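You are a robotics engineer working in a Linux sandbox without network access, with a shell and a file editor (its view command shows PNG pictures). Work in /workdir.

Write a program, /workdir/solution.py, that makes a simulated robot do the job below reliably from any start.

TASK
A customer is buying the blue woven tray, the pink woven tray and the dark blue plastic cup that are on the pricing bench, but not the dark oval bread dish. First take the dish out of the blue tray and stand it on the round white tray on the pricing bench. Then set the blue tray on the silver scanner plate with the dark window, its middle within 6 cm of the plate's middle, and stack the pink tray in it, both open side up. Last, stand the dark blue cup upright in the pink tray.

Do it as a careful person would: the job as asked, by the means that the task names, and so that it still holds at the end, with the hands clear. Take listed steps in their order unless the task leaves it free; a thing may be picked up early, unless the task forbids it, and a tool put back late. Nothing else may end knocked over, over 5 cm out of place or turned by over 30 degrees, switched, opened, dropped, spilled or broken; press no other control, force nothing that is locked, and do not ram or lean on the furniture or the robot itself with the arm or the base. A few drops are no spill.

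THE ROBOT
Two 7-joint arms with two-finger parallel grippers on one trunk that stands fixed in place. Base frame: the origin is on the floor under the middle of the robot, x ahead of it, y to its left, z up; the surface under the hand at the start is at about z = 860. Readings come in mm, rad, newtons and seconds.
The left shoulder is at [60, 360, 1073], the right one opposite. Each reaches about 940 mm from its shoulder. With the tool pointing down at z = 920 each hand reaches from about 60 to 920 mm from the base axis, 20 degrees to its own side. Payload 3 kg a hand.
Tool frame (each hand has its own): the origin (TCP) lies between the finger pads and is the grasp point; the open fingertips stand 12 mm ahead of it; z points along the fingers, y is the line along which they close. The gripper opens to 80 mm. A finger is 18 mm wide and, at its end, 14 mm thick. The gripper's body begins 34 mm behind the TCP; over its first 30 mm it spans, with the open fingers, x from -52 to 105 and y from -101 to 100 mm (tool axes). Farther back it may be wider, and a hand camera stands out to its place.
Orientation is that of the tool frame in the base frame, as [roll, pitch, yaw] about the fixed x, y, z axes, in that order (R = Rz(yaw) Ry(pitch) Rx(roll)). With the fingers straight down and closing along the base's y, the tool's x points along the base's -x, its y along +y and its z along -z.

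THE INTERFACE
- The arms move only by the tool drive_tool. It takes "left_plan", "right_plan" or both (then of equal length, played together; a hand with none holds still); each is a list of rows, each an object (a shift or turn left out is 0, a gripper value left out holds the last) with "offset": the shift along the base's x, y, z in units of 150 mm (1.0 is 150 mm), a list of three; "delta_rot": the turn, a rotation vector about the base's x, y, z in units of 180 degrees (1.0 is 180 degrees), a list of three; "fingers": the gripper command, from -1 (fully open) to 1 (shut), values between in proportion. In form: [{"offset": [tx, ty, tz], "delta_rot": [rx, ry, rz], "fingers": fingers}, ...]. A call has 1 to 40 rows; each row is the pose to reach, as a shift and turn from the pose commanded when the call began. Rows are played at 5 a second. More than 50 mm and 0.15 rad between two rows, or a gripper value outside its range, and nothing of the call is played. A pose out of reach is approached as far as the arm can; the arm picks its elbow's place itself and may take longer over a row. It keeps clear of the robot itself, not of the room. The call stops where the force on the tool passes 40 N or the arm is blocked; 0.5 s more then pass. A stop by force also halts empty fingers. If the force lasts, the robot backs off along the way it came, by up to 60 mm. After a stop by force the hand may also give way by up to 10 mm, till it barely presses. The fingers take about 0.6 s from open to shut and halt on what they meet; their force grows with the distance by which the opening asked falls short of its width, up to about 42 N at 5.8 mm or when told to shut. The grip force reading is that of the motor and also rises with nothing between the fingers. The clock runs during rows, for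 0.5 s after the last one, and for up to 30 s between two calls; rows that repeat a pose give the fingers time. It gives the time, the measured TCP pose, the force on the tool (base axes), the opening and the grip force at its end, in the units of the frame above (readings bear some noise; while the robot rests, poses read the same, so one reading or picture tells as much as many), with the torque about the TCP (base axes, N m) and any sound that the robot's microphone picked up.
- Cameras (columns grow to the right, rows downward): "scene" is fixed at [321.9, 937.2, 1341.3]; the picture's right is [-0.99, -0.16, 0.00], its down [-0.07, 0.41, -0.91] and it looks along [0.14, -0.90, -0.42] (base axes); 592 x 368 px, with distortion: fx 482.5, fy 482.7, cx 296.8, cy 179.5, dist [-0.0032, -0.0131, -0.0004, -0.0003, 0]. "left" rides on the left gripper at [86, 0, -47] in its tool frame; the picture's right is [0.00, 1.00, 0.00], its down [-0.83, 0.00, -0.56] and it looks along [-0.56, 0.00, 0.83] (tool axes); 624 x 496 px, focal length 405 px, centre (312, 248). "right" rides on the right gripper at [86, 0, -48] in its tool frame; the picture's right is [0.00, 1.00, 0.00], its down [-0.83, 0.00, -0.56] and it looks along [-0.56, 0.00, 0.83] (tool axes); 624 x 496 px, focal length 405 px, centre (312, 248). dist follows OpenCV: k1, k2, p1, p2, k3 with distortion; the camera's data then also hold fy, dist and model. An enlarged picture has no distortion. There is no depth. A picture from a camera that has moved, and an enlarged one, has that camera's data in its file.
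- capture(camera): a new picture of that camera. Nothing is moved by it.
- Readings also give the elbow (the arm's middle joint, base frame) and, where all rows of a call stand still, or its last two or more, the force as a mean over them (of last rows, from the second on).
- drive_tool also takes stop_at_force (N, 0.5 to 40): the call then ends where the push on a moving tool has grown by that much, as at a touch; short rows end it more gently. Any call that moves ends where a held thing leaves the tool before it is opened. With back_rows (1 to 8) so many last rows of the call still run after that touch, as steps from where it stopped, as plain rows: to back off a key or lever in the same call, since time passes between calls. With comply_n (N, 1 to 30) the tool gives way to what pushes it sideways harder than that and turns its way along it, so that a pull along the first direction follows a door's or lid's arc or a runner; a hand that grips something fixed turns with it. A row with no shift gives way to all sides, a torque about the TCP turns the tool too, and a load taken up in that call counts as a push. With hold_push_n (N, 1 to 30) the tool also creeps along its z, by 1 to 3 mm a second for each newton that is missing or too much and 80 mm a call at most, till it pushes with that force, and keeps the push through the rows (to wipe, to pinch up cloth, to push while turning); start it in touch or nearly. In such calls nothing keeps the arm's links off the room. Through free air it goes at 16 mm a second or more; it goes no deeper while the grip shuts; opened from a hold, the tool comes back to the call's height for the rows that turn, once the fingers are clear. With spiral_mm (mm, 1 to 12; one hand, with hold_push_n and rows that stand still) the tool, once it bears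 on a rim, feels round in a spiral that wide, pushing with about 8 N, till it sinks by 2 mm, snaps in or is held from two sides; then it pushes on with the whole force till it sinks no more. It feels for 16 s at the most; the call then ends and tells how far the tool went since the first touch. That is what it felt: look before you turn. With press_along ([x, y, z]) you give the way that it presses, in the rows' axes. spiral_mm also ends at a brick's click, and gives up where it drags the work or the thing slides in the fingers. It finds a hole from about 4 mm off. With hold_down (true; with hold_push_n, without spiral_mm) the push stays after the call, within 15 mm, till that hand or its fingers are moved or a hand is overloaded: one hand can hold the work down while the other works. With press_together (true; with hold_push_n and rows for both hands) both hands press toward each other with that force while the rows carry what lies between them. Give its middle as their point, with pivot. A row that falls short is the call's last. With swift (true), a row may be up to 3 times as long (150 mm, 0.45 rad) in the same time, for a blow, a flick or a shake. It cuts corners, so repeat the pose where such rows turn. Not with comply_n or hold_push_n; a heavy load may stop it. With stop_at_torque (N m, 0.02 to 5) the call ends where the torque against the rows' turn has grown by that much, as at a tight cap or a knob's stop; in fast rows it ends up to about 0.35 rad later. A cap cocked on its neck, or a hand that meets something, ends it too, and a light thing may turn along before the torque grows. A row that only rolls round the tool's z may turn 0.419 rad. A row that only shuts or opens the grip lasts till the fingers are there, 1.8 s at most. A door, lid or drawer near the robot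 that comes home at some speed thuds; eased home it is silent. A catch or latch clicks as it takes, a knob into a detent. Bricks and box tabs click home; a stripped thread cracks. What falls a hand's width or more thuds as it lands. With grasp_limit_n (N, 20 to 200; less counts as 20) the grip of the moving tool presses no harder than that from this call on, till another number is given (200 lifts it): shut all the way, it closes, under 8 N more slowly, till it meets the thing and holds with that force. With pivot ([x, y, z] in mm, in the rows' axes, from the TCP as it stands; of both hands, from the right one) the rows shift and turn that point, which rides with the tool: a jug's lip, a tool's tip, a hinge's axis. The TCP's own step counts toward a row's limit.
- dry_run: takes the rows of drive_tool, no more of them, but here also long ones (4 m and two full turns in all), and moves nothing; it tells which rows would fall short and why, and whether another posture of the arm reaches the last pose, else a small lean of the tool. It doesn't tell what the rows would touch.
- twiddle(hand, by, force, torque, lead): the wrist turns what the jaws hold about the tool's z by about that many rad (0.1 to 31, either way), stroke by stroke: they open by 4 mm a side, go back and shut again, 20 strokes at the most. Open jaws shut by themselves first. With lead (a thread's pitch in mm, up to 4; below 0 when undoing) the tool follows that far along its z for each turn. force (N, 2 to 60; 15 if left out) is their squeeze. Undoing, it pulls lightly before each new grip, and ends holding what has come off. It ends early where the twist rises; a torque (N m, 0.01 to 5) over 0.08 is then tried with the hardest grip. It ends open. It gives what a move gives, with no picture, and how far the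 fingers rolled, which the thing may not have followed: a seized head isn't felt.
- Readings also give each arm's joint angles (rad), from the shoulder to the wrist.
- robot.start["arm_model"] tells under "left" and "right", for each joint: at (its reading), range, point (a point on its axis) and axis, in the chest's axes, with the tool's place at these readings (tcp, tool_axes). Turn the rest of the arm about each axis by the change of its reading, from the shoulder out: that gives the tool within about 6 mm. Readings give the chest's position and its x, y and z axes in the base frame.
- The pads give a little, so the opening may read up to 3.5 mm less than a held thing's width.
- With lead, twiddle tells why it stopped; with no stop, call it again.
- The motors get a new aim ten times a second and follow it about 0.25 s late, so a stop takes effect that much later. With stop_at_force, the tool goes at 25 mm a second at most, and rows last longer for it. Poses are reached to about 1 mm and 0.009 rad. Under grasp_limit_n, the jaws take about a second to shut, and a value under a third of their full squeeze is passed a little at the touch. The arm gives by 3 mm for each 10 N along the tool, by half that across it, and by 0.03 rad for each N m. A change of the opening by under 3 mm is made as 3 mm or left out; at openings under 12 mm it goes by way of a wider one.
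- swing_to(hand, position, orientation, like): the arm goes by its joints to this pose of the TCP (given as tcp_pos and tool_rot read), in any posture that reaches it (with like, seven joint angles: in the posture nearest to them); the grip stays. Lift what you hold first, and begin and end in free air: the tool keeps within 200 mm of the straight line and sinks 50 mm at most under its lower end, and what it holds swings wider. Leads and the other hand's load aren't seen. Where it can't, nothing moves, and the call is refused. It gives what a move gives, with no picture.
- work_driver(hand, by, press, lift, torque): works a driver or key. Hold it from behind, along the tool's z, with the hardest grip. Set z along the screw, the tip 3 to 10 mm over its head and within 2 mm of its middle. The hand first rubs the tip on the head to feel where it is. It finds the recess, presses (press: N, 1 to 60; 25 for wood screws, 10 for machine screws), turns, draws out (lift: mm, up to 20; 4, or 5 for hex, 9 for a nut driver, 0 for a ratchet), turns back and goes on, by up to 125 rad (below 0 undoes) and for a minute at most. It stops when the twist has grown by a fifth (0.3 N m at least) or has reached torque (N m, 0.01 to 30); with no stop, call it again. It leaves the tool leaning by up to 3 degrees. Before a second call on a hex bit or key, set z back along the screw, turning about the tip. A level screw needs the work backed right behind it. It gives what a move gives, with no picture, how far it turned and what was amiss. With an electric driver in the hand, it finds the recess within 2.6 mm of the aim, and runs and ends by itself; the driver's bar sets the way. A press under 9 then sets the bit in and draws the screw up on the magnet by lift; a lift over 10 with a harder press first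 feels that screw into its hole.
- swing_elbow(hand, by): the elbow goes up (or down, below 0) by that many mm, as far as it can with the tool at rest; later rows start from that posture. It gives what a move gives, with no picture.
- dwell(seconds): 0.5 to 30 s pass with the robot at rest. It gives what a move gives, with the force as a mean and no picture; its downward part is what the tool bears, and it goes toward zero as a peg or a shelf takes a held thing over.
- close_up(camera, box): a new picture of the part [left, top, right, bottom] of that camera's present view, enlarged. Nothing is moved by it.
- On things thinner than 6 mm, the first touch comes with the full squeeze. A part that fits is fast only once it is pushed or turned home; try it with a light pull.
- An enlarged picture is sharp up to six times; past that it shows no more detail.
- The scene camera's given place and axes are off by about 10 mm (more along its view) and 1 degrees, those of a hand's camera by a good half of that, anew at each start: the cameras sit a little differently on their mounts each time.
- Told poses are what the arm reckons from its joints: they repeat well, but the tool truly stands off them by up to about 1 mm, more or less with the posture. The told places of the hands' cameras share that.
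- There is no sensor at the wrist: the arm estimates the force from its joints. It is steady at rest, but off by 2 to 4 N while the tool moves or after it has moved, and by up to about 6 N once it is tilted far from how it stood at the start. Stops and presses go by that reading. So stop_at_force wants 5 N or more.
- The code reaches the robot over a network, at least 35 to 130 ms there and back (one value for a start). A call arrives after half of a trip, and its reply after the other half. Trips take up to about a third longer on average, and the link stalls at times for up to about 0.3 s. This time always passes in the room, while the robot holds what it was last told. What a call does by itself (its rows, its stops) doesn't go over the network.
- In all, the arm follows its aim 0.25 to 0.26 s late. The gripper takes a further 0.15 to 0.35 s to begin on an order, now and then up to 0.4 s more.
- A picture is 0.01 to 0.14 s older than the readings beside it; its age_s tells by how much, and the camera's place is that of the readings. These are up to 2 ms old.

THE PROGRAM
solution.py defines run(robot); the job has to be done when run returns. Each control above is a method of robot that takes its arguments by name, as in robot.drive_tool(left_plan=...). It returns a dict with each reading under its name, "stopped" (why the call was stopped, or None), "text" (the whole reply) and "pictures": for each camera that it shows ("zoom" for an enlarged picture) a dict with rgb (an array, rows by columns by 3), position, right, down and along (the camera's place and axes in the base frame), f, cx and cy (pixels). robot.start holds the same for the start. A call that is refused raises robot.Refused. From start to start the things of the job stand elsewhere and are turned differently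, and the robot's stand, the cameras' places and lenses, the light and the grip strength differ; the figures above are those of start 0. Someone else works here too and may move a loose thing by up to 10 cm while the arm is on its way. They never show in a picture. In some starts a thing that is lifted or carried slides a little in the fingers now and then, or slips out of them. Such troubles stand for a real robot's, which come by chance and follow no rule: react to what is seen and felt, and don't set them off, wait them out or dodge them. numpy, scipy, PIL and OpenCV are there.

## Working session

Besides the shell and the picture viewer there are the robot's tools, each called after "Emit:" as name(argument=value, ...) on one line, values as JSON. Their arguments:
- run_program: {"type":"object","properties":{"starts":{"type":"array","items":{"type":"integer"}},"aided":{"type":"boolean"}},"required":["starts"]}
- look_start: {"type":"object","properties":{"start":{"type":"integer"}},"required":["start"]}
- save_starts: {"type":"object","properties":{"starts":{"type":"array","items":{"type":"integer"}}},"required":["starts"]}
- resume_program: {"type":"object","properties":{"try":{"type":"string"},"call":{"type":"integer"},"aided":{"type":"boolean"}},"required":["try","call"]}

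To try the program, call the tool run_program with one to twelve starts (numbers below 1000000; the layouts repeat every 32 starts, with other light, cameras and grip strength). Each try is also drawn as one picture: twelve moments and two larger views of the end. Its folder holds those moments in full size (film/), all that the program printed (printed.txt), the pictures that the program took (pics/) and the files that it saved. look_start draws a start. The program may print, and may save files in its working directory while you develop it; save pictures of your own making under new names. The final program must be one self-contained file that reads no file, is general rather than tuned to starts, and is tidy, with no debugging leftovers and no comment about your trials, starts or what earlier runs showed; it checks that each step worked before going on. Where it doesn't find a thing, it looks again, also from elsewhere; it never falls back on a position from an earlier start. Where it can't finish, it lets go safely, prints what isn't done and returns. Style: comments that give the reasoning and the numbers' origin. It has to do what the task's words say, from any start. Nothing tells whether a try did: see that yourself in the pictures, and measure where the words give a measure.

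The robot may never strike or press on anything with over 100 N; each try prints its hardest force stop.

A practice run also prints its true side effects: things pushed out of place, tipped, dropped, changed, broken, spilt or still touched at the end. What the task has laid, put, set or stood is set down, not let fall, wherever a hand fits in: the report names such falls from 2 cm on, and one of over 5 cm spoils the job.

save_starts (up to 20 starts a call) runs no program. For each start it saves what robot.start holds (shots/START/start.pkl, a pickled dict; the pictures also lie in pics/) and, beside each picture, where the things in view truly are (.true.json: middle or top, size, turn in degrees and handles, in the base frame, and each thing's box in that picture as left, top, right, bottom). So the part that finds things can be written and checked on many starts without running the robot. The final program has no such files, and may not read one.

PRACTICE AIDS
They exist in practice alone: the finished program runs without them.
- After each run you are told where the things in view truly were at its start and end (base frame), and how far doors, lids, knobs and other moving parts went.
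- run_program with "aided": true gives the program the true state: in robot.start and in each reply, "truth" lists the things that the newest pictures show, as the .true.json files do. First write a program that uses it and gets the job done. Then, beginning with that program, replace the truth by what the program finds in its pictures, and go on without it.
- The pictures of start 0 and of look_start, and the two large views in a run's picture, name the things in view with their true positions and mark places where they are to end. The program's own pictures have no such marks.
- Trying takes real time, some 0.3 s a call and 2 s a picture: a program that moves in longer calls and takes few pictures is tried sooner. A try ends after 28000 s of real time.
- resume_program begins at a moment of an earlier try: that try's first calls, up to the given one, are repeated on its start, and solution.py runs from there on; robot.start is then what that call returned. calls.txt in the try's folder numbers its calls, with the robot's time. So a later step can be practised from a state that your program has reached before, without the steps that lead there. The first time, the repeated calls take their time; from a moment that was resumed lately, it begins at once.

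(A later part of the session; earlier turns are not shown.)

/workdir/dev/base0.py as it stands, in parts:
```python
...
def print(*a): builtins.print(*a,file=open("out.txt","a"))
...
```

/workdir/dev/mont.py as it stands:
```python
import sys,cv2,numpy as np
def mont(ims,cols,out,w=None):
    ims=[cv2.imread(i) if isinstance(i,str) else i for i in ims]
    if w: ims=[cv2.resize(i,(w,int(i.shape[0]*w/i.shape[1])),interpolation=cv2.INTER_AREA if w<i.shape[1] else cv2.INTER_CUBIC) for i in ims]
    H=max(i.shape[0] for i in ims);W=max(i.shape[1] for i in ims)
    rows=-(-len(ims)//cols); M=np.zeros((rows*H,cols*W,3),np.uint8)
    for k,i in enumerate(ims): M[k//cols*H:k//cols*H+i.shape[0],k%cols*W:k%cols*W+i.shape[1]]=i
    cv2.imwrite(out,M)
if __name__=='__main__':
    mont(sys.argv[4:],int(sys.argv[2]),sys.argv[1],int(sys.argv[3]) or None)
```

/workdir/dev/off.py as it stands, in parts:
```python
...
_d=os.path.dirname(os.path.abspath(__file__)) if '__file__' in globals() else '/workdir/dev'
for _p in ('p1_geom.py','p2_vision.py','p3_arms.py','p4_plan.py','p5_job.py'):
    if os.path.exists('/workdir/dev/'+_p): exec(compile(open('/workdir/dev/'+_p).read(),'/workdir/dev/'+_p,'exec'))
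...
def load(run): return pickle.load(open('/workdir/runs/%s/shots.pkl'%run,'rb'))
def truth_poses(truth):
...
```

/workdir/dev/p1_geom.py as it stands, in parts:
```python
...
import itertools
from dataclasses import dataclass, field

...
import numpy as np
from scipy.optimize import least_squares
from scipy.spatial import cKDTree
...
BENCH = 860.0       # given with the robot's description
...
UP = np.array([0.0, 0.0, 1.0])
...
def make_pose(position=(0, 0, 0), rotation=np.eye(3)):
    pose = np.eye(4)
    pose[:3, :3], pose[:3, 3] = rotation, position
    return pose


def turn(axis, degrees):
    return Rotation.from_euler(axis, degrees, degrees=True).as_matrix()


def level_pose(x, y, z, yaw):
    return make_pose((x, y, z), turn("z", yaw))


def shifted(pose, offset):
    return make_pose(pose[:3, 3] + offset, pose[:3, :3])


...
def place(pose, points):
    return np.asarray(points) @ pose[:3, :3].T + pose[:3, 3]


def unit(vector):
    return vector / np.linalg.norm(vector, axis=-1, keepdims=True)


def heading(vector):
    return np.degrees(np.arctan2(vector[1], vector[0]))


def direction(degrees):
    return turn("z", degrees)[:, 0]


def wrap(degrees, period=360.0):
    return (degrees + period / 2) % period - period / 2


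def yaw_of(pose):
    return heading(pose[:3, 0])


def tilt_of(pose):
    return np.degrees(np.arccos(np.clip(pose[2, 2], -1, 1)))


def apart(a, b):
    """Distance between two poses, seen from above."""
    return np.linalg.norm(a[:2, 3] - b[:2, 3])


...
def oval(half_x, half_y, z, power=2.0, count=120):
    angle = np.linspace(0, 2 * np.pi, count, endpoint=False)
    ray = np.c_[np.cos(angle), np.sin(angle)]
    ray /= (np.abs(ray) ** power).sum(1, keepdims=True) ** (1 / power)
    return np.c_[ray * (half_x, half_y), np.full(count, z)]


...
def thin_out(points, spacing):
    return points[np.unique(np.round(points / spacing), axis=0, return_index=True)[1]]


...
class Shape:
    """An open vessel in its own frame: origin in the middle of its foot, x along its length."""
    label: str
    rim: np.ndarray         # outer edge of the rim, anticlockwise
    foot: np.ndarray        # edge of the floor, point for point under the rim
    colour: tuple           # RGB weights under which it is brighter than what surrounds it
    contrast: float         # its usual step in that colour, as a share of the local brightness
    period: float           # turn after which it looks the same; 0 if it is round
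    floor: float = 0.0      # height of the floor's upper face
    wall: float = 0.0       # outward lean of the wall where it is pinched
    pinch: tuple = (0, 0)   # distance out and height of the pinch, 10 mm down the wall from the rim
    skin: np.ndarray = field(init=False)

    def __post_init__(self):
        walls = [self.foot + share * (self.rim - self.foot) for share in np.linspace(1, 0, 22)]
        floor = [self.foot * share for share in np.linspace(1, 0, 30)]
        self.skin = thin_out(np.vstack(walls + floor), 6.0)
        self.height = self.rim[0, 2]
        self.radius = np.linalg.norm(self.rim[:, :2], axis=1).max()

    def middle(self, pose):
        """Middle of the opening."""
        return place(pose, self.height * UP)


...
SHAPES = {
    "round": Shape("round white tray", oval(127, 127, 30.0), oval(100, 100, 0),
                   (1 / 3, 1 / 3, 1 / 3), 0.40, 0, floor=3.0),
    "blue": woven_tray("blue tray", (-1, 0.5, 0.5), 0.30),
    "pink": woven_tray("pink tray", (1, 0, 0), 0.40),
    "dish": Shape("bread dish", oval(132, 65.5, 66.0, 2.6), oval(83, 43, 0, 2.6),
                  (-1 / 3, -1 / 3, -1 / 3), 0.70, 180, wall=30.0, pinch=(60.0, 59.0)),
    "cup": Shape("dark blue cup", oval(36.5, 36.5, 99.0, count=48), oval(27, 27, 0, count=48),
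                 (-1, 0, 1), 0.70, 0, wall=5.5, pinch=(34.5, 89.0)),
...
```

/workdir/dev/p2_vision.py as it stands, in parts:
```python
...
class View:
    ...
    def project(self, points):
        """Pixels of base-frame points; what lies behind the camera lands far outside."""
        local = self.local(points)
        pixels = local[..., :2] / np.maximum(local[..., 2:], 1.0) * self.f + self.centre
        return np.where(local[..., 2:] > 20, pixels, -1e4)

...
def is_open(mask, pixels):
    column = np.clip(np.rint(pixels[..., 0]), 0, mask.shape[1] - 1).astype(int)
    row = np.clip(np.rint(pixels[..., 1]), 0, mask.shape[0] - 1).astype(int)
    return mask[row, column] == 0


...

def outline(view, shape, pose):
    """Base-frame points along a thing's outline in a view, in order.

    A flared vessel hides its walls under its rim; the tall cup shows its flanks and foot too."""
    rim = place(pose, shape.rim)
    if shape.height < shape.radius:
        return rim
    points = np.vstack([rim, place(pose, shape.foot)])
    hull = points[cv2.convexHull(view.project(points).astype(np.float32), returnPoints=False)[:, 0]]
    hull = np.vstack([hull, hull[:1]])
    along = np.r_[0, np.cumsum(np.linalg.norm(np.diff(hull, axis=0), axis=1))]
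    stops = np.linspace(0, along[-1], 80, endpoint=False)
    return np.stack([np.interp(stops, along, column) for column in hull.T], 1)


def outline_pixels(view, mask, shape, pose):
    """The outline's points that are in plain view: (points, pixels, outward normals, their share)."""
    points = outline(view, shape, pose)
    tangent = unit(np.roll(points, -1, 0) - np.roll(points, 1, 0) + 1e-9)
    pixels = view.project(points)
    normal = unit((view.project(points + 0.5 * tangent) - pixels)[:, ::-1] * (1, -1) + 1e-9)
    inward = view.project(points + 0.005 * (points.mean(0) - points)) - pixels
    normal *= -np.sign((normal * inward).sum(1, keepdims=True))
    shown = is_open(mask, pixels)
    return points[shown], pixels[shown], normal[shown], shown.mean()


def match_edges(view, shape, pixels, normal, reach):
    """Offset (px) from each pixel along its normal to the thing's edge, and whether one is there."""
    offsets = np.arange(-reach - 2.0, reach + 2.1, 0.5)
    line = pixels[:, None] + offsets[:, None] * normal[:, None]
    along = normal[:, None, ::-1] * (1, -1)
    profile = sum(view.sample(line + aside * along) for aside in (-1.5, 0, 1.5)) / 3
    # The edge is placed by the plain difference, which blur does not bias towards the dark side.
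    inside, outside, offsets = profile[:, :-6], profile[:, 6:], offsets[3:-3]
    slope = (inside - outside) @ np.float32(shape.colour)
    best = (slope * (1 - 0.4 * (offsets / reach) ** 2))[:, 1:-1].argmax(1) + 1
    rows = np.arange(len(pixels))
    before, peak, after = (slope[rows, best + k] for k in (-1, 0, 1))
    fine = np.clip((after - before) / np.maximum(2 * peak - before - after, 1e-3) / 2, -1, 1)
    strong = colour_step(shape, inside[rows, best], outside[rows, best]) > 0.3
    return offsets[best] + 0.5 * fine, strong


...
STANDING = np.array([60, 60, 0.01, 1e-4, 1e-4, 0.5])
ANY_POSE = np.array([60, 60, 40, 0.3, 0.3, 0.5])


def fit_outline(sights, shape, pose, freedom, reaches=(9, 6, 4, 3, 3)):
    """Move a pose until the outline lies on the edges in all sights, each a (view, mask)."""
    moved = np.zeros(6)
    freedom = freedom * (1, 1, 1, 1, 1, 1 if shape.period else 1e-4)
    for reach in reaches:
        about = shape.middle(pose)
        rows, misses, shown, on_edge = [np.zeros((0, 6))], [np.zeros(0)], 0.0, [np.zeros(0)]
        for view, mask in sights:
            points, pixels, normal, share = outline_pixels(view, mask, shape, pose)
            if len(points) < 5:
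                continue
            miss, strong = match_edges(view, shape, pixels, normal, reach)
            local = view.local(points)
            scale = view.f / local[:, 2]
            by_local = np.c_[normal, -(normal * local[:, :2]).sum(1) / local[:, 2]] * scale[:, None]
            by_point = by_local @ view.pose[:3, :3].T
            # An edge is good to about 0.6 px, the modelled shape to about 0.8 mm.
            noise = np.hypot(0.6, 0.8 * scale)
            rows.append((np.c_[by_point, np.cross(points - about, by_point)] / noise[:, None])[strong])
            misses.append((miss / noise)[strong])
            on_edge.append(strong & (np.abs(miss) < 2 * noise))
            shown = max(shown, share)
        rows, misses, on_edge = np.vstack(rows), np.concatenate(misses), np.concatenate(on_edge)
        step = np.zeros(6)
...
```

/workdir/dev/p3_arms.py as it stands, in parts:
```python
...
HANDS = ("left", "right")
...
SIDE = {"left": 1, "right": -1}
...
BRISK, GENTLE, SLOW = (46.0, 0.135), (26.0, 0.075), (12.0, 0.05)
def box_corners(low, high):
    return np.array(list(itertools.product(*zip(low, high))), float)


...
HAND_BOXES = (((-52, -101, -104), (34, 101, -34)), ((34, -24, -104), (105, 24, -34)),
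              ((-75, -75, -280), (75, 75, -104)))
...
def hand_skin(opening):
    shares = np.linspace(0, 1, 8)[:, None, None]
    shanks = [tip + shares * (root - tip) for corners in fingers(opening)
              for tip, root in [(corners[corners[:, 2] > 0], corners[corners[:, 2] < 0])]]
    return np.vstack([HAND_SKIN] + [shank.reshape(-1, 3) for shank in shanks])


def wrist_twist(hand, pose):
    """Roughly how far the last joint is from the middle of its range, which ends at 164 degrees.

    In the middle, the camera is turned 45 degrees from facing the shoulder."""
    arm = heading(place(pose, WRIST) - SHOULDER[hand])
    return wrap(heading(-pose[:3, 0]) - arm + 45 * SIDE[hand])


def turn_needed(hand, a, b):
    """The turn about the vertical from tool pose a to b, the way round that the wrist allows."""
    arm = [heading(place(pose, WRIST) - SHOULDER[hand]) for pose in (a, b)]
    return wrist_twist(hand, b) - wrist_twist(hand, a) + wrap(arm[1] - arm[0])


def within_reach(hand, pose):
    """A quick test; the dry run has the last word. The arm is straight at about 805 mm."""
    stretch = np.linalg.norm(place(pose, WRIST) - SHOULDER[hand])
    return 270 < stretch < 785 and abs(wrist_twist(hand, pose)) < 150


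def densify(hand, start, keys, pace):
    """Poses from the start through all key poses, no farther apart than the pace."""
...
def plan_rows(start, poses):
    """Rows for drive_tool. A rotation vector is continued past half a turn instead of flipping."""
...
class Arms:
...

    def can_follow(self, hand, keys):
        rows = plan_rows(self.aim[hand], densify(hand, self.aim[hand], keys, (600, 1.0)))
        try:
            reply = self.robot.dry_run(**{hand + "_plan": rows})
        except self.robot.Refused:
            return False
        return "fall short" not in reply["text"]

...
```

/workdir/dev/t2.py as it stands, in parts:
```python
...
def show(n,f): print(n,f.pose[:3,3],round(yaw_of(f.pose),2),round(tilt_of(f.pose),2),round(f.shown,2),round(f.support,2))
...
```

```bash
cd /workdir/dev; python3 - <<'E'
import re
s=open('p1_geom.py').read()
s=s.replace('''        self.skin = thin_out(np.vstack(walls + floor), 6.0)
''','''        self.skin = thin_out(np.vstack(walls + floor), 6.0)
        self.corners = np.vstack([self.rim[::3], self.foot[::3]])
        tangent = np.roll(self.rim, -1, 0) - np.roll(self.rim, 1, 0)
        self.outward = unit(np.cross(tangent, self.rim - self.foot + 1e-6 * UP))   # the wall's normals
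''')
s=s.replace('''    skin: np.ndarray = field(init=False)
''','')
s=s.replace("from dataclasses import dataclass, field","from dataclasses import dataclass")
s=s.replace("oval(36.5, 36.5, 99.0, count=48), oval(27, 27, 0, count=48)","oval(37.2, 37.2, 99.5, count=48), oval(27.5, 27.5, 0, count=48)")
s=s.replace('oval(127, 127, 30.0), oval(100, 100, 0)','oval(127, 127, 31.0), oval(100, 100, 0)')
open('p1_geom.py','w').write(s)

s=open('p2_vision.py').read()
old=s[s.index('def outline(view'):s.index('def match_edges')]
new='''def outline(view, shape, pose):
    """Base-frame points along a thing's outline in a view, in order, and which of them show.

    A flared vessel hides its walls under its rim; where an outer wall shows by more than the
    rim's lip covers (6 degrees), the rim makes no edge. The tall cup shows flanks and foot too."""
    rim = place(pose, shape.rim)
    if shape.height < shape.radius:
        slant = (unit(view.pose[:3, 3] - rim) * (shape.outward @ pose[:3, :3].T)).sum(1)
        return rim, (slant < 0.1) | (shape.height == 0)
    points = np.vstack([rim, place(pose, shape.foot)])
    hull = points[cv2.convexHull(view.project(points).astype(np.float32), returnPoints=False)[:, 0]]
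    hull = np.vstack([hull, hull[:1]])
    along = np.r_[0, np.cumsum(np.linalg.norm(np.diff(hull, axis=0), axis=1))]
    stops = np.linspace(0, along[-1], 80, endpoint=False)
    return np.stack([np.interp(stops, along, column) for column in hull.T], 1), np.ones(80, bool)


def outline_pixels(view, mask, shape, pose):
    """The outline's points that are in plain view: (points, pixels, outward normals, their share)."""
    points, shown = outline(view, shape, pose)
    tangent = unit(np.roll(points, -1, 0) - np.roll(points, 1, 0) + 1e-9)
    pixels = view.project(points)
    normal = unit((view.project(points + 0.5 * tangent) - pixels)[:, ::-1] * (1, -1) + 1e-9)
    inward = view.project(points + 0.005 * (points.mean(0) - points)) - pixels
    normal *= -np.sign((normal * inward).sum(1, keepdims=True))
    shown &= is_open(mask, pixels)
    return points[shown], pixels[shown], normal[shown], shown.mean()


'''
s=s.replace(old,new)
s=s.replace('''ANY_POSE = np.array([60, 60, 40, 0.3, 0.3, 0.5])
''','''ANY_POSE = np.array([60, 60, 40, 0.3, 0.3, 0.5])
IN_GRIP = np.array([3, 3, 3, 0.1, 0.1, 0.1])
''')
s=s.replace('''def fit_outline(sights, shape, pose, freedom, reaches=(9, 6, 4, 3, 3)):
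    """Move a pose until the outline lies on the edges in all sights, each a (view, mask)."""
''','''def fit_outline(sights, shape, pose, freedom, reaches=(9, 6, 4, 3, 3), pivot=None):
    """Move a pose until the outline lies on the edges in all sights, each a (view, mask).

    Edges are sought within a shrinking reach, in pixels, or in mm where a pixel is less."""
''')
s=s.replace('''        about = shape.middle(pose)
''','''        about = shape.middle(pose) if pivot is None else pivot
''')
s=s.replace('''            miss, strong = match_edges(view, shape, pixels, normal, reach)
            local = view.local(points)
            scale = view.f / local[:, 2]
''','''            local = view.local(points)
            scale = view.f / local[:, 2]
            miss, strong = match_edges(view, shape, pixels, normal, reach * round(max(np.median(scale), 1)))
''')
s=s.replace('''    freedom = freedom * (1, 1, 1, 1, 1, 1 if shape.period else 1e-4)
''','''    freedom = freedom * (1, 1, 1, 1, 1, 1 if shape.period else 0.1)
''')
open('p2_vision.py','w').write(s)

s=open('p3_arms.py').read()
old=s[s.index('    def can_follow'):s.index('        try:\n            reply = self.robot.dry_run')]
new='''    def can_follow(self, hand, keys):
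        """Dry-run a path, as finely as the 40 rows of one call allow."""
        poses = densify(hand, self.aim[hand], keys, BRISK)
        picks = np.unique(np.linspace(0, len(poses) - 1, 40).round().astype(int))
        rows = plan_rows(self.aim[hand], [poses[i] for i in picks])
'''
s=s.replace(old,new)
open('p3_arms.py','w').write(s)
E
cat > p4_plan.py <<'E'


# ---------------------------------------------------------------- planning

# The counter's built-in fittings, as boxes in the plate's frame, measured on pictures.
FITTINGS = np.array([
    [(220, -1000, 0), (400, 1000, 200)],    # scanner, keys and rolls along the back wall
    [(250, -140, 0), (400, 40, 450)],       # display
    [(85, -357, 0), (320, -223, 110)],      # label printer
    [(140, -1000, 0), (400, -380, 90)],     # stamp and pens
    [(-460, -1000, 0), (400, -680, 40)],    # cloth
    [(-154, 835, 0), (400, 1000, 900)],     # shelves
], float)
FRONT_EDGE = -455.0     # of the bench, in the plate's frame

OPEN = 44.0             # finger opening round a wall: 20 mm of play to each side
BACK_OFF = 70.0         # from a pinch back along the fingers to where they are clear of the rim
AIR = 1120.0            # a TCP this high passes over everything loose, however the hand is turned
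TIGHT, ROOMY = 6.0, 22.0    # least gap allowed (vision is good to 2 mm), and the gap that is plenty
HEADROOM = 20.0         # under a carried thing: enough to pass, little to fall if it slips
NEST = 6.0              # one tray rests this much higher in the other
OPEN_HAND = hand_skin(OPEN)


class Room:
    """The fittings and the given things as obstacles: a point cloud and a map of heights."""
    CELL, HALF = 5.0, 220

    def __init__(self, plate, poses, keep_free=()):
        self.to_plate = np.linalg.inv(plate)
        self.heights = np.zeros((2 * self.HALF, 2 * self.HALF), np.float32)
        bodies = [place(plate, box_corners(*box)) for box in FITTINGS]
        clouds = [np.zeros((1, 3)), *keep_free]
        for name, pose in poses.items():
            # Hands and things come from above, so the space under a flared rim counts as filled.
            rim = place(pose, SHAPES[name].rim)
            clouds += [place(pose, SHAPES[name].skin)] + [rim - drop * UP for drop in range(0, 60, 6)]
            bodies.append(place(pose, SHAPES[name].corners))
        self.tree = cKDTree(np.vstack(clouds))
        for body in sorted(bodies, key=lambda points: points[:, 2].max()):
            cv2.fillConvexPoly(self.heights, cv2.convexHull(self.cells(body)), body[:, 2].max() - BENCH)
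        self.heights = cv2.dilate(self.heights, cv2.getStructuringElement(cv2.MORPH_ELLIPSE, (7, 7)))

    def cells(self, points):
        cells = np.rint(place(self.to_plate, points)[:, :2] / self.CELL) + self.HALF
        return np.clip(cells, 0, 2 * self.HALF - 1).astype(np.int32)

    def gap(self, points):
        local = place(self.to_plate, points)[:, None]
        outside = np.maximum(np.maximum(FITTINGS[:, 0] - local, local - FITTINGS[:, 1]), 0)
        return min(self.tree.query(points, distance_upper_bound=ROOMY)[0].min(),
                   np.sqrt((outside ** 2).sum(2).min()), ROOMY)

    def hand_gap(self, tool):
        points = place(tool, OPEN_HAND)
        return min(self.gap(points), points[:, 2].min() - BENCH)

    def rise(self, points):
        """How far the points must be raised to be over everything within 15 mm of them."""
        column, row = self.cells(points).T
        return (BENCH + self.heights[row, column] - points[:, 2]).max()


def crowding(gap):
    """Cost of a gap: nothing when roomy, 2 when tight, and forbidden below that."""
    return 2 * ((ROOMY - gap) / (ROOMY - TIGHT)) ** 2 if gap >= TIGHT else np.inf


def pinches(shape):
    """(cost, tool pose in the thing's frame) for each way to pinch it with the pads flat on the wall.

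    Long things are taken at mid-side, where their weight has the least leverage."""
    bearings = (90, -90) if shape.period else range(0, 360, 20)
    offsets = (0, 20, -20) if shape.radius > 200 else (0,)
    lean = np.radians(shape.wall)
    for bearing, offset, side in itertools.product(bearings, offsets, (1, -1)):
        out, along = direction(bearing), direction(bearing + 90)
        x, z = side * along, -(out * np.sin(lean) + UP * np.cos(lean))
        position = out * shape.pinch[0] + UP * shape.pinch[1] + offset * along
        yield abs(offset) / 15, make_pose(position, np.c_[x, np.cross(z, x), z])


def upright(tool, degrees):
    """The tool rolled about the rim towards the vertical, which lifts the gripper's low corner."""
    return tool @ make_pose(rotation=turn("x", degrees * np.sign(tool[2, 1])))


def rolls(shape):
    """(cost, degrees) by which the hand may stand more upright than the wall at pick or release."""
    return [(degrees / 10, degrees) for degrees in (0, 5, 10, 14, 18) if degrees < shape.wall]


def backed_off(tool):
    return shifted(tool, -BACK_OFF * tool[:3, 2])


def in_air(tool):
    return shifted(tool, max(AIR - tool[2, 3], 0) * UP)


@dataclass
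class Target:
    """Where a thing is to go: (cost, pose) for each acceptable pose, and the vessel that is in."""
    goals: list
    vessel: str = None


def release_pose(name, target, goal, held, roll):
    """The tool's pose when it lets go.

    A finger does not fit between nested walls, so a tray is let go with its far side resting in
    the other (5 degrees of roll) and the outer fingertip 4 mm over that one's rim (22 mm up)."""
    if name == "pink" and target.vessel:
        return shifted(upright(goal @ held, max(roll, 5)), 22 * UP)
    return upright(goal @ held, roll)


@dataclass
class Plan:
    cost: float
    name: str
    hand: str
    held: np.ndarray    # the tool in the thing's frame while it is carried
    pick: np.ndarray
    goal: np.ndarray = None
    roll: float = 0.0
    put: np.ndarray = None


class Planner:
    """Chooses hand, pinch, goal and route for bringing one thing to a target."""

    def __init__(self, plate, poses, name, target, keep_free=()):
        self.name, self.shape, self.pose, self.target = name, SHAPES[name], poses[name], target
        others = {other: pose for other, pose in poses.items() if other != name}
        self.room = Room(plate, others)
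        others.pop(target.vessel, None)
        self.beside = Room(plate, others)
        reserved = Room(plate, others, keep_free)
        goals = [(cost + crowding(reserved.gap(place(goal, self.shape.skin))), goal)
                 for cost, goal in target.goals]
        self.goals = sorted((item for item in goals if item[0] < np.inf), key=lambda item: item[0])

    def plans(self):
        """All plans that are clear and in reach, the best first."""
        plans = []
        for hand, (cost, held) in itertools.product(HANDS, pinches(self.shape)):
            picks = [(more + crowding(self.room.hand_gap(tool)), tool)
                     for more, roll in rolls(self.shape) for tool in [upright(self.pose @ held, roll)]
                     if within_reach(hand, tool) and within_reach(hand, backed_off(tool))]
            if picks:
                more, pick = min(picks, key=lambda item: item[0])
                plans.append(self.with_ending(Plan(cost + more, self.name, hand, held, pick)))
        return sorted(filter(None, plans), key=lambda plan: plan.cost)

    def with_ending(self, plan):
        """The plan with the best goal and release for its grip, or None."""
        best, bound = None, np.inf
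        for (cost, goal), (more, roll) in itertools.product(self.goals, rolls(self.shape)):
            cost += plan.cost + more
            if cost >= bound:
                continue
            put = release_pose(self.name, self.target, goal, plan.held, roll)
            if within_reach(plan.hand, put) and within_reach(plan.hand, shifted(put, 80 * UP)):
                cost += abs(turn_needed(plan.hand, plan.pick, put)) / 300
                cost += crowding(self.beside.hand_gap(put)) if cost < bound else 0
                if cost < bound:
                    best, bound = replace(plan, cost=cost, goal=goal, roll=roll, put=put), cost
        return best

    def route(self, plan, start):
        """Tool poses that carry the thing level and as low as it can go from `start` to over its goal.

        The turn is tried early, throughout and late, and the way straight and bowed."""
        hand, held = plan.hand, plan.held
        cloud = np.vstack([place(held, hand_skin(0)), self.shape.skin])
        yaw = heading((start @ held)[:3, 0]) - heading(held[:3, 0])
        swing = turn_needed(hand, level_pose(*start[:3, 3], yaw) @ held, plan.goal @ held)
        way = plan.goal[:3, 3] - start[:3, 3]
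        length = np.linalg.norm(way[:2])
        shares = np.linspace(0, 1, int((length + abs(np.radians(swing)) * self.shape.radius) / 20) + 2)
        best, bound = None, np.inf
        for (begin, end), bow in itertools.product(((0, 1), (0, 0.6), (0.4, 1)), (0, 0.15, -0.15, 0.3, -0.3)):
            spots = start[:3, 3] + np.outer(shares, way) + bow * np.outer(np.sin(np.pi * shares), np.cross(UP, way))
            yaws = yaw + swing * np.clip((shares - begin) / (end - begin), 0, 1)
            poses = [level_pose(x, y, BENCH, angle) for (x, y, _), angle in zip(spots, yaws)]
            lifts = maximum_filter1d([self.room.rise(place(pose, cloud)) for pose in poses], 3) + HEADROOM
            lifts = np.minimum(np.maximum.accumulate(lifts), np.maximum.accumulate(lifts[::-1])[::-1])
            tools = [shifted(pose, lift * UP) @ held for pose, lift in zip(poses, lifts)]
            cost = lifts.max() + lifts.mean() + 100 * abs(bow) + 10 * (end - begin < 1)
            if cost < bound and lifts.max() < 220 and all(within_reach(hand, tool) for tool in tools):
                best, bound = tools, cost
        return best


def floor_pose(name, pose):
    """The level frame on a vessel's floor."""
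    return level_pose(*pose[:2, 3], pose[2, 3] + SHAPES[name].floor, yaw_of(pose))


def target_for(name, plate, poses):
    """Where the task wants a thing."""
    if name == "dish":
        # Crosswise, and up to 15 mm off the middle away from the plate: the trays need the room.
        floor = floor_pose("round", poses["round"])
        away = np.clip(360 - apart(floor, plate), 0, 15) * -plate[:3, 0]
        return Target([(abs(off) / 10, level_pose(*(floor[:3, 3] + away), yaw_of(plate) + yaw + off))
                       for yaw in (90, -90) for off in (0, 15, -15, 30, -30)], "round")
    if name == "blue":
        # Of the 60 mm that the task allows, 45 may be used to keep clear of the neighbours.
        grid = [(x, y) for x in range(-45, 46, 15) for y in range(-45, 46, 15) if np.hypot(x, y) <= 45]
        return Target([((x * x + y * y) / 45 ** 2 + abs(off) / 20, plate @ level_pose(x, y, 0, yaw + off))
                       for x, y in grid for yaw in (90, -90) for off in (0, 7, -7, 15, -15)])
    if name == "pink":
        return Target([(0, poses["blue"] @ level_pose(0, 0, NEST, yaw)) for yaw in (0, 180)], "blue")
    # The cup's foot (radius 28) stays 15 mm inside the tray's floor (138 by 94 from the middle).
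    floor = floor_pose("pink", poses["pink"])
    return Target([(np.hypot(x, y) / 100, floor @ level_pose(x, y, 0, yaw))
                   for x in (0, 45, -45, 90, -90) for y in (0, 25, -25, 50, -50)
                   for yaw in range(0, 360, 30)], "pink")


def parking_for(name, plate, pose):
    """Places on the bare bench to put a thing aside, the nearer the better."""
    shape = SHAPES[name]
    goals = []
    for x, y in itertools.product(range(-200, 201, 40), repeat=2):
        for off in (0, 20, -20) if shape.period else (0, 90, 180, -90):
            goal = level_pose(pose[0, 3] + x, pose[1, 3] + y, BENCH, yaw_of(pose) + off)
            if place(np.linalg.inv(plate) @ goal, shape.foot)[:, 0].min() > FRONT_EDGE + 40:
                goals.append((np.hypot(x, y) / 150 + abs(off) / 200, goal))
    return Target(goals)
E
sed -i 's/from dataclasses import dataclass$/from dataclasses import dataclass, replace/; s/^from scipy.optimize import least_squares/from scipy.ndimage import maximum_filter1d\nfrom scipy.optimize import least_squares/' p1_geom.py
ls /workdir/shots/0 /workdir/shots/0/pics; python3 -c "
import json;print(json.load(open('/workdir/shots/0/pics/000_scene.true.json')))" | cut -c1-1500
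```

```text
/workdir/shots/0:
pics
start.pkl

/workdir/shots/0/pics:
000_left.json
000_left.png
000_left.true.json
000_right.json
000_right.png
000_right.true.json
000_scene.json
000_scene.png
000_scene.true.json
{'time_s': 0.0, 'things': [{'name': 'bread dish', 'centre': [550.0, -360.0, 898.0], 'size': [264.0, 131.0, 67.0], 'yaw': 0.0, 'tilt': 0, 'foot_top_z': [864.0, 932.0], 'box': [236, 113, 328, 140]}, {'name': 'round tray', 'centre': [352.0, -43.0, 876.0], 'size': [254.0, 254.0, 32.0], 'yaw': -2.0, 'tilt': 0, 'foot_top_z': [860.0, 892.0], 'box': [289, 161, 402, 216]}, {'name': 'woven tray', 'centre': [550.0, -360.0, 891.0], 'size': [275.0, 407.0, 63.0], 'yaw': -90.0, 'tilt': 0, 'foot_top_z': [860.0, 923.0], 'box': [200, 107, 353, 157]}, {'name': 'scanner plate', 'top': [710.0, -50.0, 862.0], 'size': [200.0, 280.0], 'yaw': -90.0}, {'name': 'woven tray', 'centre': [613.0, 312.0, 891.0], 'size': [275.0, 407.0, 63.0], 'yaw': -98.0, 'tilt': 0, 'foot_top_z': [860.0, 923.0], 'box': [10, 193, 312, 327]}, {'name': 'plastic cup', 'centre': [305.0, 178.0, 910.0], 'size': [74.0, 72.0, 100.0], 'yaw': -91.0, 'tilt': 0, 'foot_top_z': [860.0, 960.0], 'box': [345, 190, 388, 256]}, {'name': 'new tray', 'top': [613.0, 312.0, 864.0], 'size': [177.0, 264.0], 'yaw': -98.0}, {'name': 'barcode scanner trigger', 'centre': [956.0, 125.0, 985.0], 'handles': [[948.0, 125.0, 980.0]], 'moves': 'turns', 'axis': [0.0, -1.0, 0.0], 'pivot': [962.0, 125.0, 1004.0], 'now': -0.0, 'shut_open': [0.0, 12.0], 'box': [36, 146, 49, 164]}, {'name': 'promotion sticker', 'centre': [592.0, -545.0, 861.0], 'size': [50.0, 36.0, 0.0], 'yaw': -94.0, 'tilt': 0, 'foot_top_z': [861.0, 861.0]}, {'name': 'print key', 'centre': [863.0,
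```

```bash
cd /workdir/dev; cat >> p4_plan.py <<'E'


def choices(name, plate, poses):
    """(planner, plan) for a step, best first. If a loose thing crowds it, that is put aside first."""
    target = target_for(name, plate, poses)
    planner = Planner(plate, poses, name, target)
    options = [(plan.cost, planner, plan) for plan in planner.plans()]
    for blocker in {"dish": ["cup"], "blue": ["cup", "pink"], "pink": ["cup"], "cup": []}[name]:
        if blocker not in poses:
            continue
        rest = {other: pose for other, pose in poses.items() if other != blocker}
        for free in Planner(plate, rest, name, target).plans()[:1]:
            cost = free.cost + 2.5   # an extra move is worth a little more than one tight gap
            if all(cost < option[0] for option in options):
                needed = [place(tool, OPEN_HAND) for tool in (free.pick, backed_off(free.pick), free.put)]
                needed.append(place(free.goal, SHAPES[name].skin))
                aside = Planner(plate, poses, blocker, parking_for(blocker, plate, poses[blocker]), needed)
                options += [(cost + plan.cost / 100, aside, plan) for plan in aside.plans()]
    return [option[1:] for option in sorted(options, key=lambda option: option[0])]
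E
cat > t5.py <<'E'
exec(open('/workdir/dev/off.py').read())
import json,glob
def layout(n):
    T={}
    for f in glob.glob('/workdir/shots/%d/pics/*.true.json'%n):
        th=[t for t in json.load(open(f))['things'] if not(t['name']=='woven tray' and (t['centre'][1]>700 or abs(t['centre'][2]-891)>3))]
        T.update(truth_poses(th))
    return T
if __name__=='__main__':
  for n in map(int,sys.argv[1:]) if len(sys.argv)>1 else range(32):
    T=layout(n)
    if len(T)<6: print(n,'missing',T.keys()); continue
    plate=T.pop('plate'); out=[]; t=time.time()
    for name in ('dish','blue','pink','cup'):
        for k in range(3):
            ch=choices(name,plate,T); r=None
            for pl,p in ch:
                r=pl.route(p,T[p.name])
                if r: break
            if not r: out.append(name+' NONE %d'%len(ch)); break
            pk=max((x@np.linalg.inv(p.held))[2,3] for x in r)-BENCH
            lean=180-tilt_of(p.pick)
            out.append('%s%s %s c%.1f l%.0f/%d g%.0f/%.0f h%.0f t%.0f'%(p.name[:4],'' if p.name==name else '(PARK)',p.hand[0],p.cost,lean,p.roll,pl.room.hand_gap(p.pick),pl.beside.hand_gap(p.put),pk,turn_needed(p.hand,p.pick,p.put))+(' s%.0f,%.0f,%.0f'%(*(p.goal[:2,3]-plate[:2,3]),wrap(yaw_of(p.goal)-90,180)) if name in('blue','cup') else ''))
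            T[p.name]=p.goal
            if p.name==name: break
    print(n,' | '.join(out),'%.0fs'%(time.time()-t),flush=True)
E
python3 t5.py
```

```text
0 dish r c2.1 l16/0 g15/22 h81 t90 | blue r c2.5 l26/5 g22/19 h83 t75 s-30,-30,-15 | pink r c4.3 l8/0 g11/22 h83 t-97 | cup l c1.2 l5/0 g22/22 h89 t15 s-30,-30,-75 5s
1 dish r c2.1 l16/0 g15/22 h81 t-90 | blue r c5.2 l26/18 g9/9 h94 t90 s15,0,-0 | pink l c0.6 l26/0 g22/17 h83 t-81 | cup l c1.1 l5/0 g22/22 h89 t-0 s15,0,90 8s
2 dish r c2.1 l16/0 g15/22 h81 t-90 | blue r c2.9 l26/5 g22/21 h89 t-75 s15,-15,15 | pink l c0.8 l26/0 g22/22 h83 t-163 | cup r c1.2 l5/0 g22/22 h89 t-15 s15,-15,75 4s
3 dish r c2.1 l16/0 g15/22 h81 t-90 | blue r c0.4 l26/0 g22/21 h83 t90 s-15,0,-0 | pink l c0.0 l26/0 g22/22 h83 t-12 | cup r c1.1 l5/0 g22/22 h89 t-0 s-15,0,90 4s
4 dish r c2.1 l16/0 g15/22 h81 t-90 | blue l c1.6 l21/0 g19/22 h97 t90 s30,0,-0 | pink r c0.1 l26/0 g22/22 h83 t-23 | cup r c1.1 l5/0 g22/22 h89 t-0 s30,0,90 5s
5 dish r c2.1 l16/0 g15/22 h81 t-90 | blue r c2.0 l21/0 g19/19 h89 t90 s45,0,-0 | pink l c0.0 l26/0 g22/22 h83 t-1 | cup r c1.1 l5/0 g22/22 h89 t-0 s45,0,90 6s
6 dish r c2.1 l16/0 g15/22 h81 t-90 | blue l c2.7 l21/5 g19/18 h89 t97 s30,0,7 | pink l c0.3 l26/0 g22/22 h83 t79 | cup r c1.1 l5/0 g22/22 h89 t7 s30,0,-83 7s
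7 dish r c2.1 l16/0 g15/22 h81 t-90 | blue r c3.4 l21/10 g19/14 h89 t90 s45,0,-0 | pink l c0.4 l26/0 g22/20 h86 t87 | cup r c1.1 l5/0 g22/22 h89 t-0 s45,0,90 6s
8 dish r c2.1 l16/0 g15/22 h81 t-90 | blue r c0.9 l26/0 g14/22 h94 t90 s15,0,-0 | pink r c0.3 l26/0 g22/22 h83 t-81 | cup r c1.1 l5/0 g22/22 h89 t-0 s15,0,90 5s
9 dish r c2.1 l16/0 g15/22 h81 t-90 | blue r c1.8 l26/5 g22/21 h89 t90 s45,0,-0 | pink l c0.4 l26/0 g15/22 h83 t6 | cup r c1.1 l5/0 g22/22 h89 t-0 s45,0,90 6s
10 dish r c2.1 l16/0 g15/22 h81 t-90 | blue r c0.6 l26/0 g22/18 h83 t90 s-15,0,-0 | pink l c0.1 l26/0 g21/22 h83 t-14 | cup l c1.1 l5/0 g22/22 h89 t-0 s-15,0,90 5s
11 dish r c2.1 l16/0 g15/22 h81 t-90 | blue l c0.9 l26/5 g22/19 h88 t90 s0,0,-0 | pink l c0.1 l26/0 g22/22 h83 t-17 | cup l c1.1 l5/0 g22/22 h89 t-0 s0,0,90 4s
12 dish r c2.1 l16/0 g15/22 h81 t-90 | blue r c0.9 l26/0 g14/22 h94 t90 s15,0,-0 | pink l c0.4 l26/0 g22/22 h83 t-113 | cup l c1.1 l5/0 g22/22 h89 t-0 s15,0,90 5s
13 dish r c2.1 l16/0 g15/22 h81 t-90 | blue r c6.4 l26/18 g22/7 h167 t-75 s30,0,15 | pink l c2.7 l26/0 g22/11 h167 t-99 | cup r c1.2 l5/0 g22/22 h89 t-15 s30,0,75 5s
14 dish r c2.1 l16/0 g15/22 h81 t90 | blue l c2.6 l21/0 g13/17 h89 t90 s45,0,-0 | pink l c0.1 l26/0 g22/22 h83 t21 | cup l c1.6 l5/0 g22/22 h89 t-0 s-5,0,90 7s
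15 dish r c2.1 l16/0 g15/22 h81 t-90 | blue r c4.6 l26/18 g22/8 h88 t-83 s30,0,7 | pink r c0.8 l26/0 g22/12 h83 t-2 | cup r c1.1 l5/0 g22/22 h89 t7 s30,0,-83 6s
16 dish r c2.1 l16/0 g15/22 h81 t90 | blue r c0.9 l26/0 g14/22 h94 t90 s15,0,-0 | pink l c0.1 l26/0 g22/22 h83 t-23 | cup l c1.1 l5/0 g22/22 h89 t-0 s15,0,90 4s
17 dish r c2.1 l16/0 g15/22 h81 t90 | blue l c0.8 l26/5 g22/21 h77 t90 s0,0,-0 | pink l c0.1 l26/0 g22/22 h83 t22 | cup r c1.1 l5/0 g22/22 h89 t-0 s0,0,90 4s
18 dish r c2.1 l16/0 g15/22 h81 t90 | blue r c0.4 l26/0 g22/21 h83 t90 s-15,0,-0 | pink l c0.2 l26/0 g22/22 h167 t69 | cup l c1.1 l5/0 g22/22 h89 t-0 s-15,0,90 4s
19 dish r c2.1 l16/0 g15/22 h81 t-90 | blue r c1.2 l21/0 g19/16 h94 t90 s15,0,-0 | pink l c0.1 l26/0 g22/22 h83 t-35 | cup l c1.1 l5/0 g22/22 h89 t-0 s15,0,90 5s
20 dish r c2.1 l16/0 g15/22 h81 t-90 | blue r c0.5 l26/0 g22/17 h88 t90 s0,0,-0 | pink l c0.1 l26/0 g22/22 h83 t-33 | cup r c1.1 l5/0 g22/22 h89 t-0 s0,0,90 4s
21 dish r c2.1 l16/0 g15/22 h81 t-90 | blue r c0.4 l26/0 g22/20 h88 t90 s0,0,-0 | cup(PARK) l c0.5 l5/0 g22/22 h20 t0 | pink r c0.3 l26/0 g22/22 h83 t-82 | cup r c1.1 l5/0 g22/22 h89 t-0 s0,0,90 5s
22 dish r c2.1 l16/0 g15/22 h81 t-90 | blue r c1.8 l26/5 g22/21 h89 t90 s45,0,-0 | pink r c0.3 l26/0 g22/22 h88 t-96 | cup r c1.1 l5/0 g22/22 h89 t-0 s45,0,90 7s
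23 dish r c2.1 l16/0 g15/22 h81 t90 | blue l c3.2 l21/0 g19/17 h88 t83 s15,0,-7 | pink NONE 0 | cup l c0.0 l5/0 g22/22 h81 t-13 s-51,375,77 5s
24 dish r c2.1 l16/0 g15/22 h81 t-90 | blue r c5.2 l26/18 g22/7 h89 t-75 s15,0,15 | pink r c1.3 l26/0 g22/11 h83 t-42 | cup r c1.2 l5/0 g22/22 h89 t-15 s15,0,75 5s
25 dish r c2.1 l16/0 g15/22 h81 t90 | blue r c0.4 l26/0 g22/19 h88 t90 s0,0,-0 | pink l c0.3 l26/0 g22/22 h83 t-99 | cup l c1.1 l5/0 g22/22 h89 t-0 s0,0,90 5s
26 dish r c2.1 l16/0 g15/22 h81 t90 | blue r c0.5 l26/0 g22/19 h83 t90 s-15,0,-0 | pink l c0.1 l26/0 g22/22 h83 t20 | cup l c1.1 l5/0 g22/22 h89 t-0 s-15,0,90 5s
27 dish r c2.1 l16/0 g15/22 h81 t-90 | blue r c3.8 l26/10 g22/13 h89 t-83 s30,-15,7 | pink l c1.2 l26/0 g22/19 h83 t25 | cup r c1.1 l5/0 g22/22 h89 t7 s30,-15,-83 6s
28 dish r c2.1 l16/0 g15/22 h81 t-90 | pink(PARK) l c0.5 l26/0 g22/22 h20 t0 s-102,385,-87 | blue r c0.9 l26/0 g15/17 h89 t90 s0,0,-0 | pink l c0.8 l21/0 g22/22 h83 t87 | cup l c1.1 l5/0 g22/22 h89 t-0 s0,0,90 10s
29 dish r c2.1 l16/0 g15/22 h81 t-90 | blue l c4.3 l21/10 g19/15 h89 t97 s30,-15,7 | pink l c1.6 l26/0 g22/20 h83 t-172 | cup r c1.1 l5/0 g22/22 h89 t7 s30,-15,-83 5s
30 dish r c2.1 l16/0 g15/22 h81 t-90 | blue r c0.7 l26/0 g22/16 h83 t90 s-15,0,-0 | pink l c0.1 l26/0 g22/22 h83 t32 | cup l c1.1 l5/0 g22/22 h89 t0 s-15,0,90 4s
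31 dish r c2.1 l16/0 g15/22 h81 t-90 | blue r c5.2 l26/18 g9/9 h88 t90 s30,0,-0 | pink l c0.7 l26/0 g22/13 h178 t-24 | cup r c1.1 l5/0 g22/22 h89 t-0 s30,0,90 5s
```

```bash
cd /workdir/dev; python3 - <<'E'
s=open('p3_arms.py').read()
s=s.replace("abs(wrist_twist(hand, pose)) < 150","abs(wrist_twist(hand, pose)) < 160")
open('p3_arms.py','w').write(s)
s=open('p4_plan.py').read()
s=s.replace('''def pinches(shape):''','''def strain(hand, tool):
    """Cost of a pose near the wrist's limit or across on the other arm's side."""
    return max(abs(wrist_twist(hand, tool)) - 140, 0) / 40 + max(-SIDE[hand] * tool[1, 3], 0) / 300


def pinches(shape):''')
s=s.replace("picks = [(more + crowding(self.room.hand_gap(tool)), tool)","picks = [(more + strain(hand, tool) + crowding(self.room.hand_gap(tool)), tool)")
s=s.replace("cost += abs(turn_needed(plan.hand, plan.pick, put)) / 300\n","cost += strain(plan.hand, put) + abs(turn_needed(plan.hand, plan.pick, put)) / 300\n")
open('p4_plan.py','w').write(s)
E
cat > t6.py <<'E'
__name__='x'
exec(open('/workdir/dev/t5.py').read())
ims=[]
for n in map(int,sys.argv[1:]):
    T=layout(n); plate=T.pop('plate')
    im=np.full((500,900,3),255,np.uint8)
    def px(p): return np.c_[(900-p[:,1])/2,(1150-p[:,0])/2].astype(np.int32)
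    def draw(p,c,t=1): cv2.polylines(im,[cv2.convexHull(px(p))],True,c,t)
    for b in FITTINGS: draw(place(plate,box_corners(*b)),(150,150,150))
    col=dict(dish=(0,0,0),blue=(255,120,0),pink=(150,100,255),cup=(150,0,0),round=(0,160,0))
    for k in T: draw(place(T[k],SHAPES[k].rim),col[k],2)
    for name in ('dish','blue','pink','cup'):
        for k in range(3):
            r=None
            for pl,p in choices(name,plate,T):
                r=pl.route(p,T[p.name])
                if r: break
            if not r: break
            draw(place(p.goal,SHAPES[p.name].rim),col[p.name])
            for tool in (p.pick,p.put):
                for b in HAND_BOXES[:2]: draw(place(tool,box_corners(*b)),col[p.name])
            cv2.polylines(im,[px(np.array([(x@np.linalg.inv(p.held))[:3,3] for x in r]))],False,col[p.name])
            T[p.name]=p.goal
            if p.name==name: break
    cv2.putText(im,str(n),(10,490),0,1,(0,0,0)); ims.append(im)
cv2.imwrite('/workdir/view/plan.png',np.vstack([np.hstack(ims[i:i+2]) for i in range(0,len(ims),2)]))
E
python3 t6.py 13 18 23 31
```

```text
(no output)
```

View /workdir/view/plan.png

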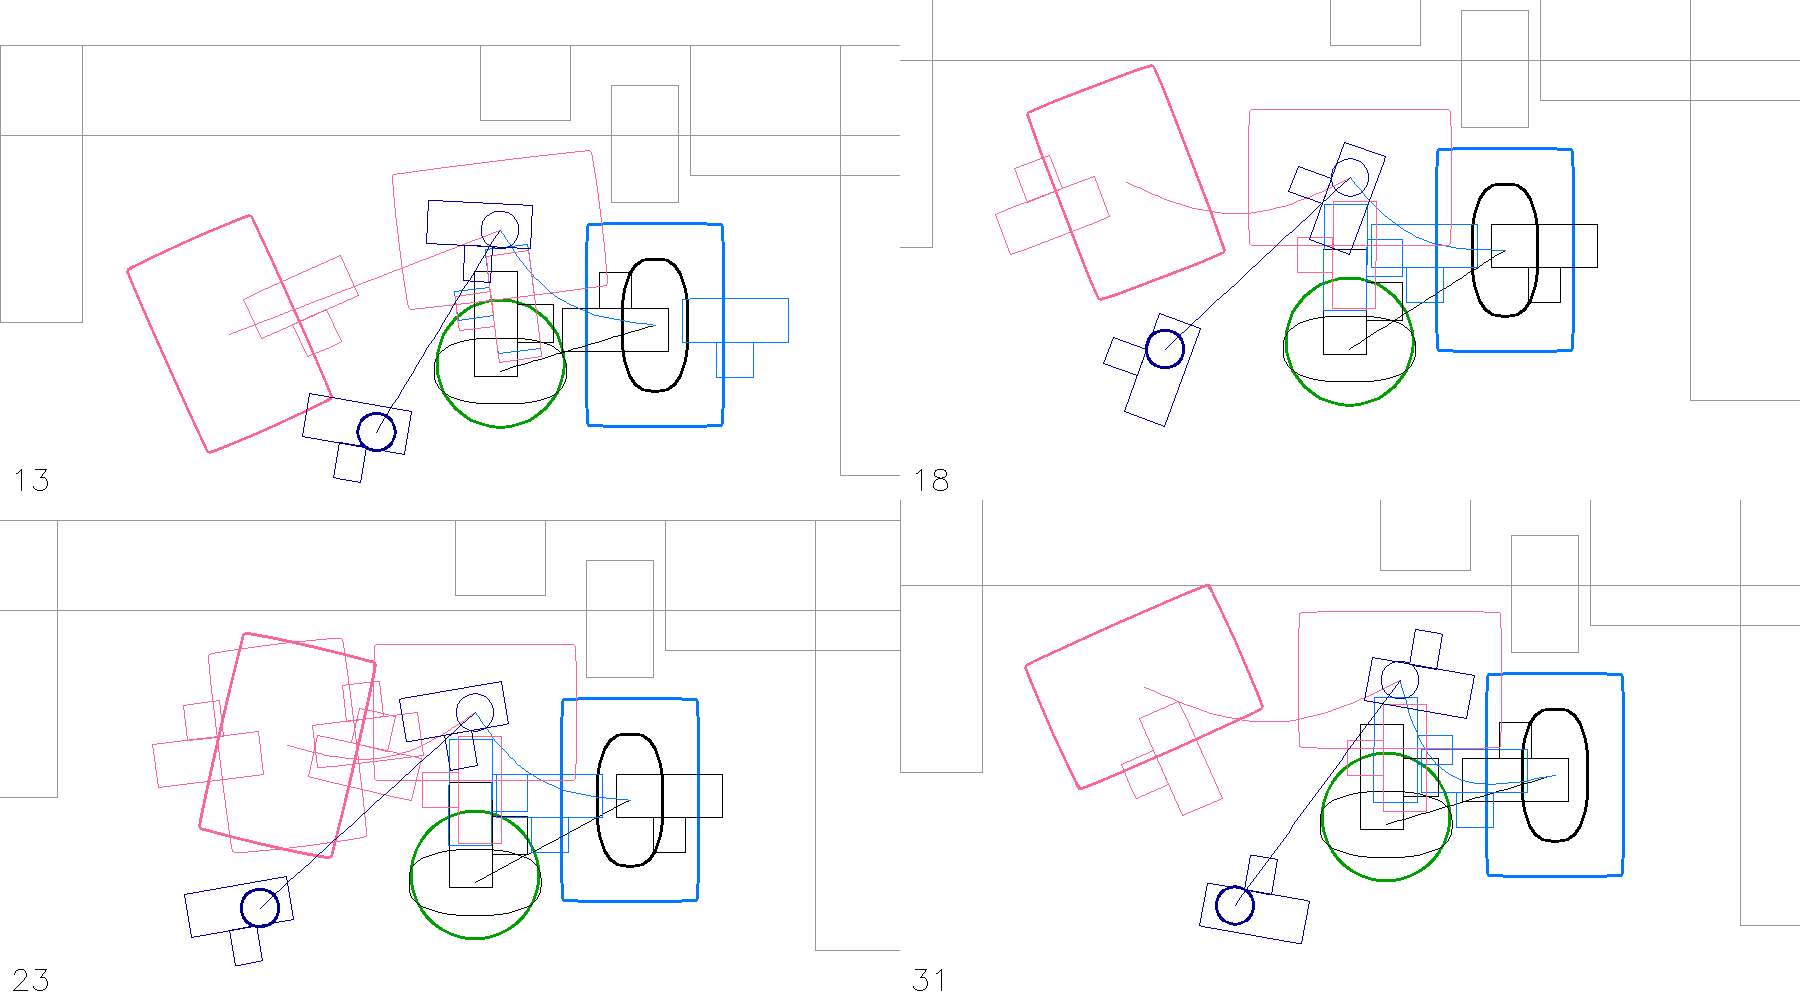

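```bash
cd /workdir; python3 - <<'E'
import json,glob,numpy as np
seen={}
for n in range(32):
    for f in glob.glob('shots/%d/pics/*.true.json'%n):
        th=json.load(open(f))['things']
        pl=[t['top'] for t in th if t['name']=='scanner plate']
        if not pl: continue
        for t in th:
            c=t.get('centre') or t.get('top')
            if t['name'] in('bread dish','round tray','woven tray','plastic cup','new tray') : continue
            seen.setdefault(t['name'],set()).add((tuple(np.round(np.array(c)-[pl[0][0],pl[0][1],860]).astype(int).tolist()),str(t.get('size'))))
for k,v in seen.items(): print(k,len(v),list(v)[:3])
E
python3 dev/mont.py view/m1.png 2 900 shots/31/pics/000_scene.png shots/13/pics/000_scene.png shots/1/pics/000_scene.png shots/4/pics/000_scene.png
```

```text
scanner plate 1 [((0, 0, 2), '[200.0, 280.0]')]
barcode scanner trigger 2 [((246, 175, 125), 'None'), ((247, 175, 125), 'None')]
promotion sticker 2 [((-122, -565, 1), '[50.0, 36.0, 0.0]'), ((-118, -495, 1), '[50.0, 36.0, 0.0]')]
print key 1 [((153, -328, 89), 'None')]
barcode scanner 1 [((280, 175, 96), '[66.0, 115.0, 193.0]')]
backing card 1 [((-120, -530, 0), '[150.0, 60.0, 1.0]')]
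ticket printer 1 [((205, -290, 42), '[130.0, 230.0, 85.0]')]
delivery docket 1 [((40, -530, 0), '[127.0, 76.0, 0.0]')]
lid 1 [((295, 350, 167), '[100.0, 100.0, 25.0]')]
glass storage jar 1 [((295, 350, 82), '[100.0, 100.0, 164.0]')]
printer lid 1 [((256, -290, 98), 'None')]
label roll 1 [((244, -290, 50), '[60.0, 70.0, 70.0]')]
top label chest drawer 1 [((-116, 517, -119), 'None')]
```

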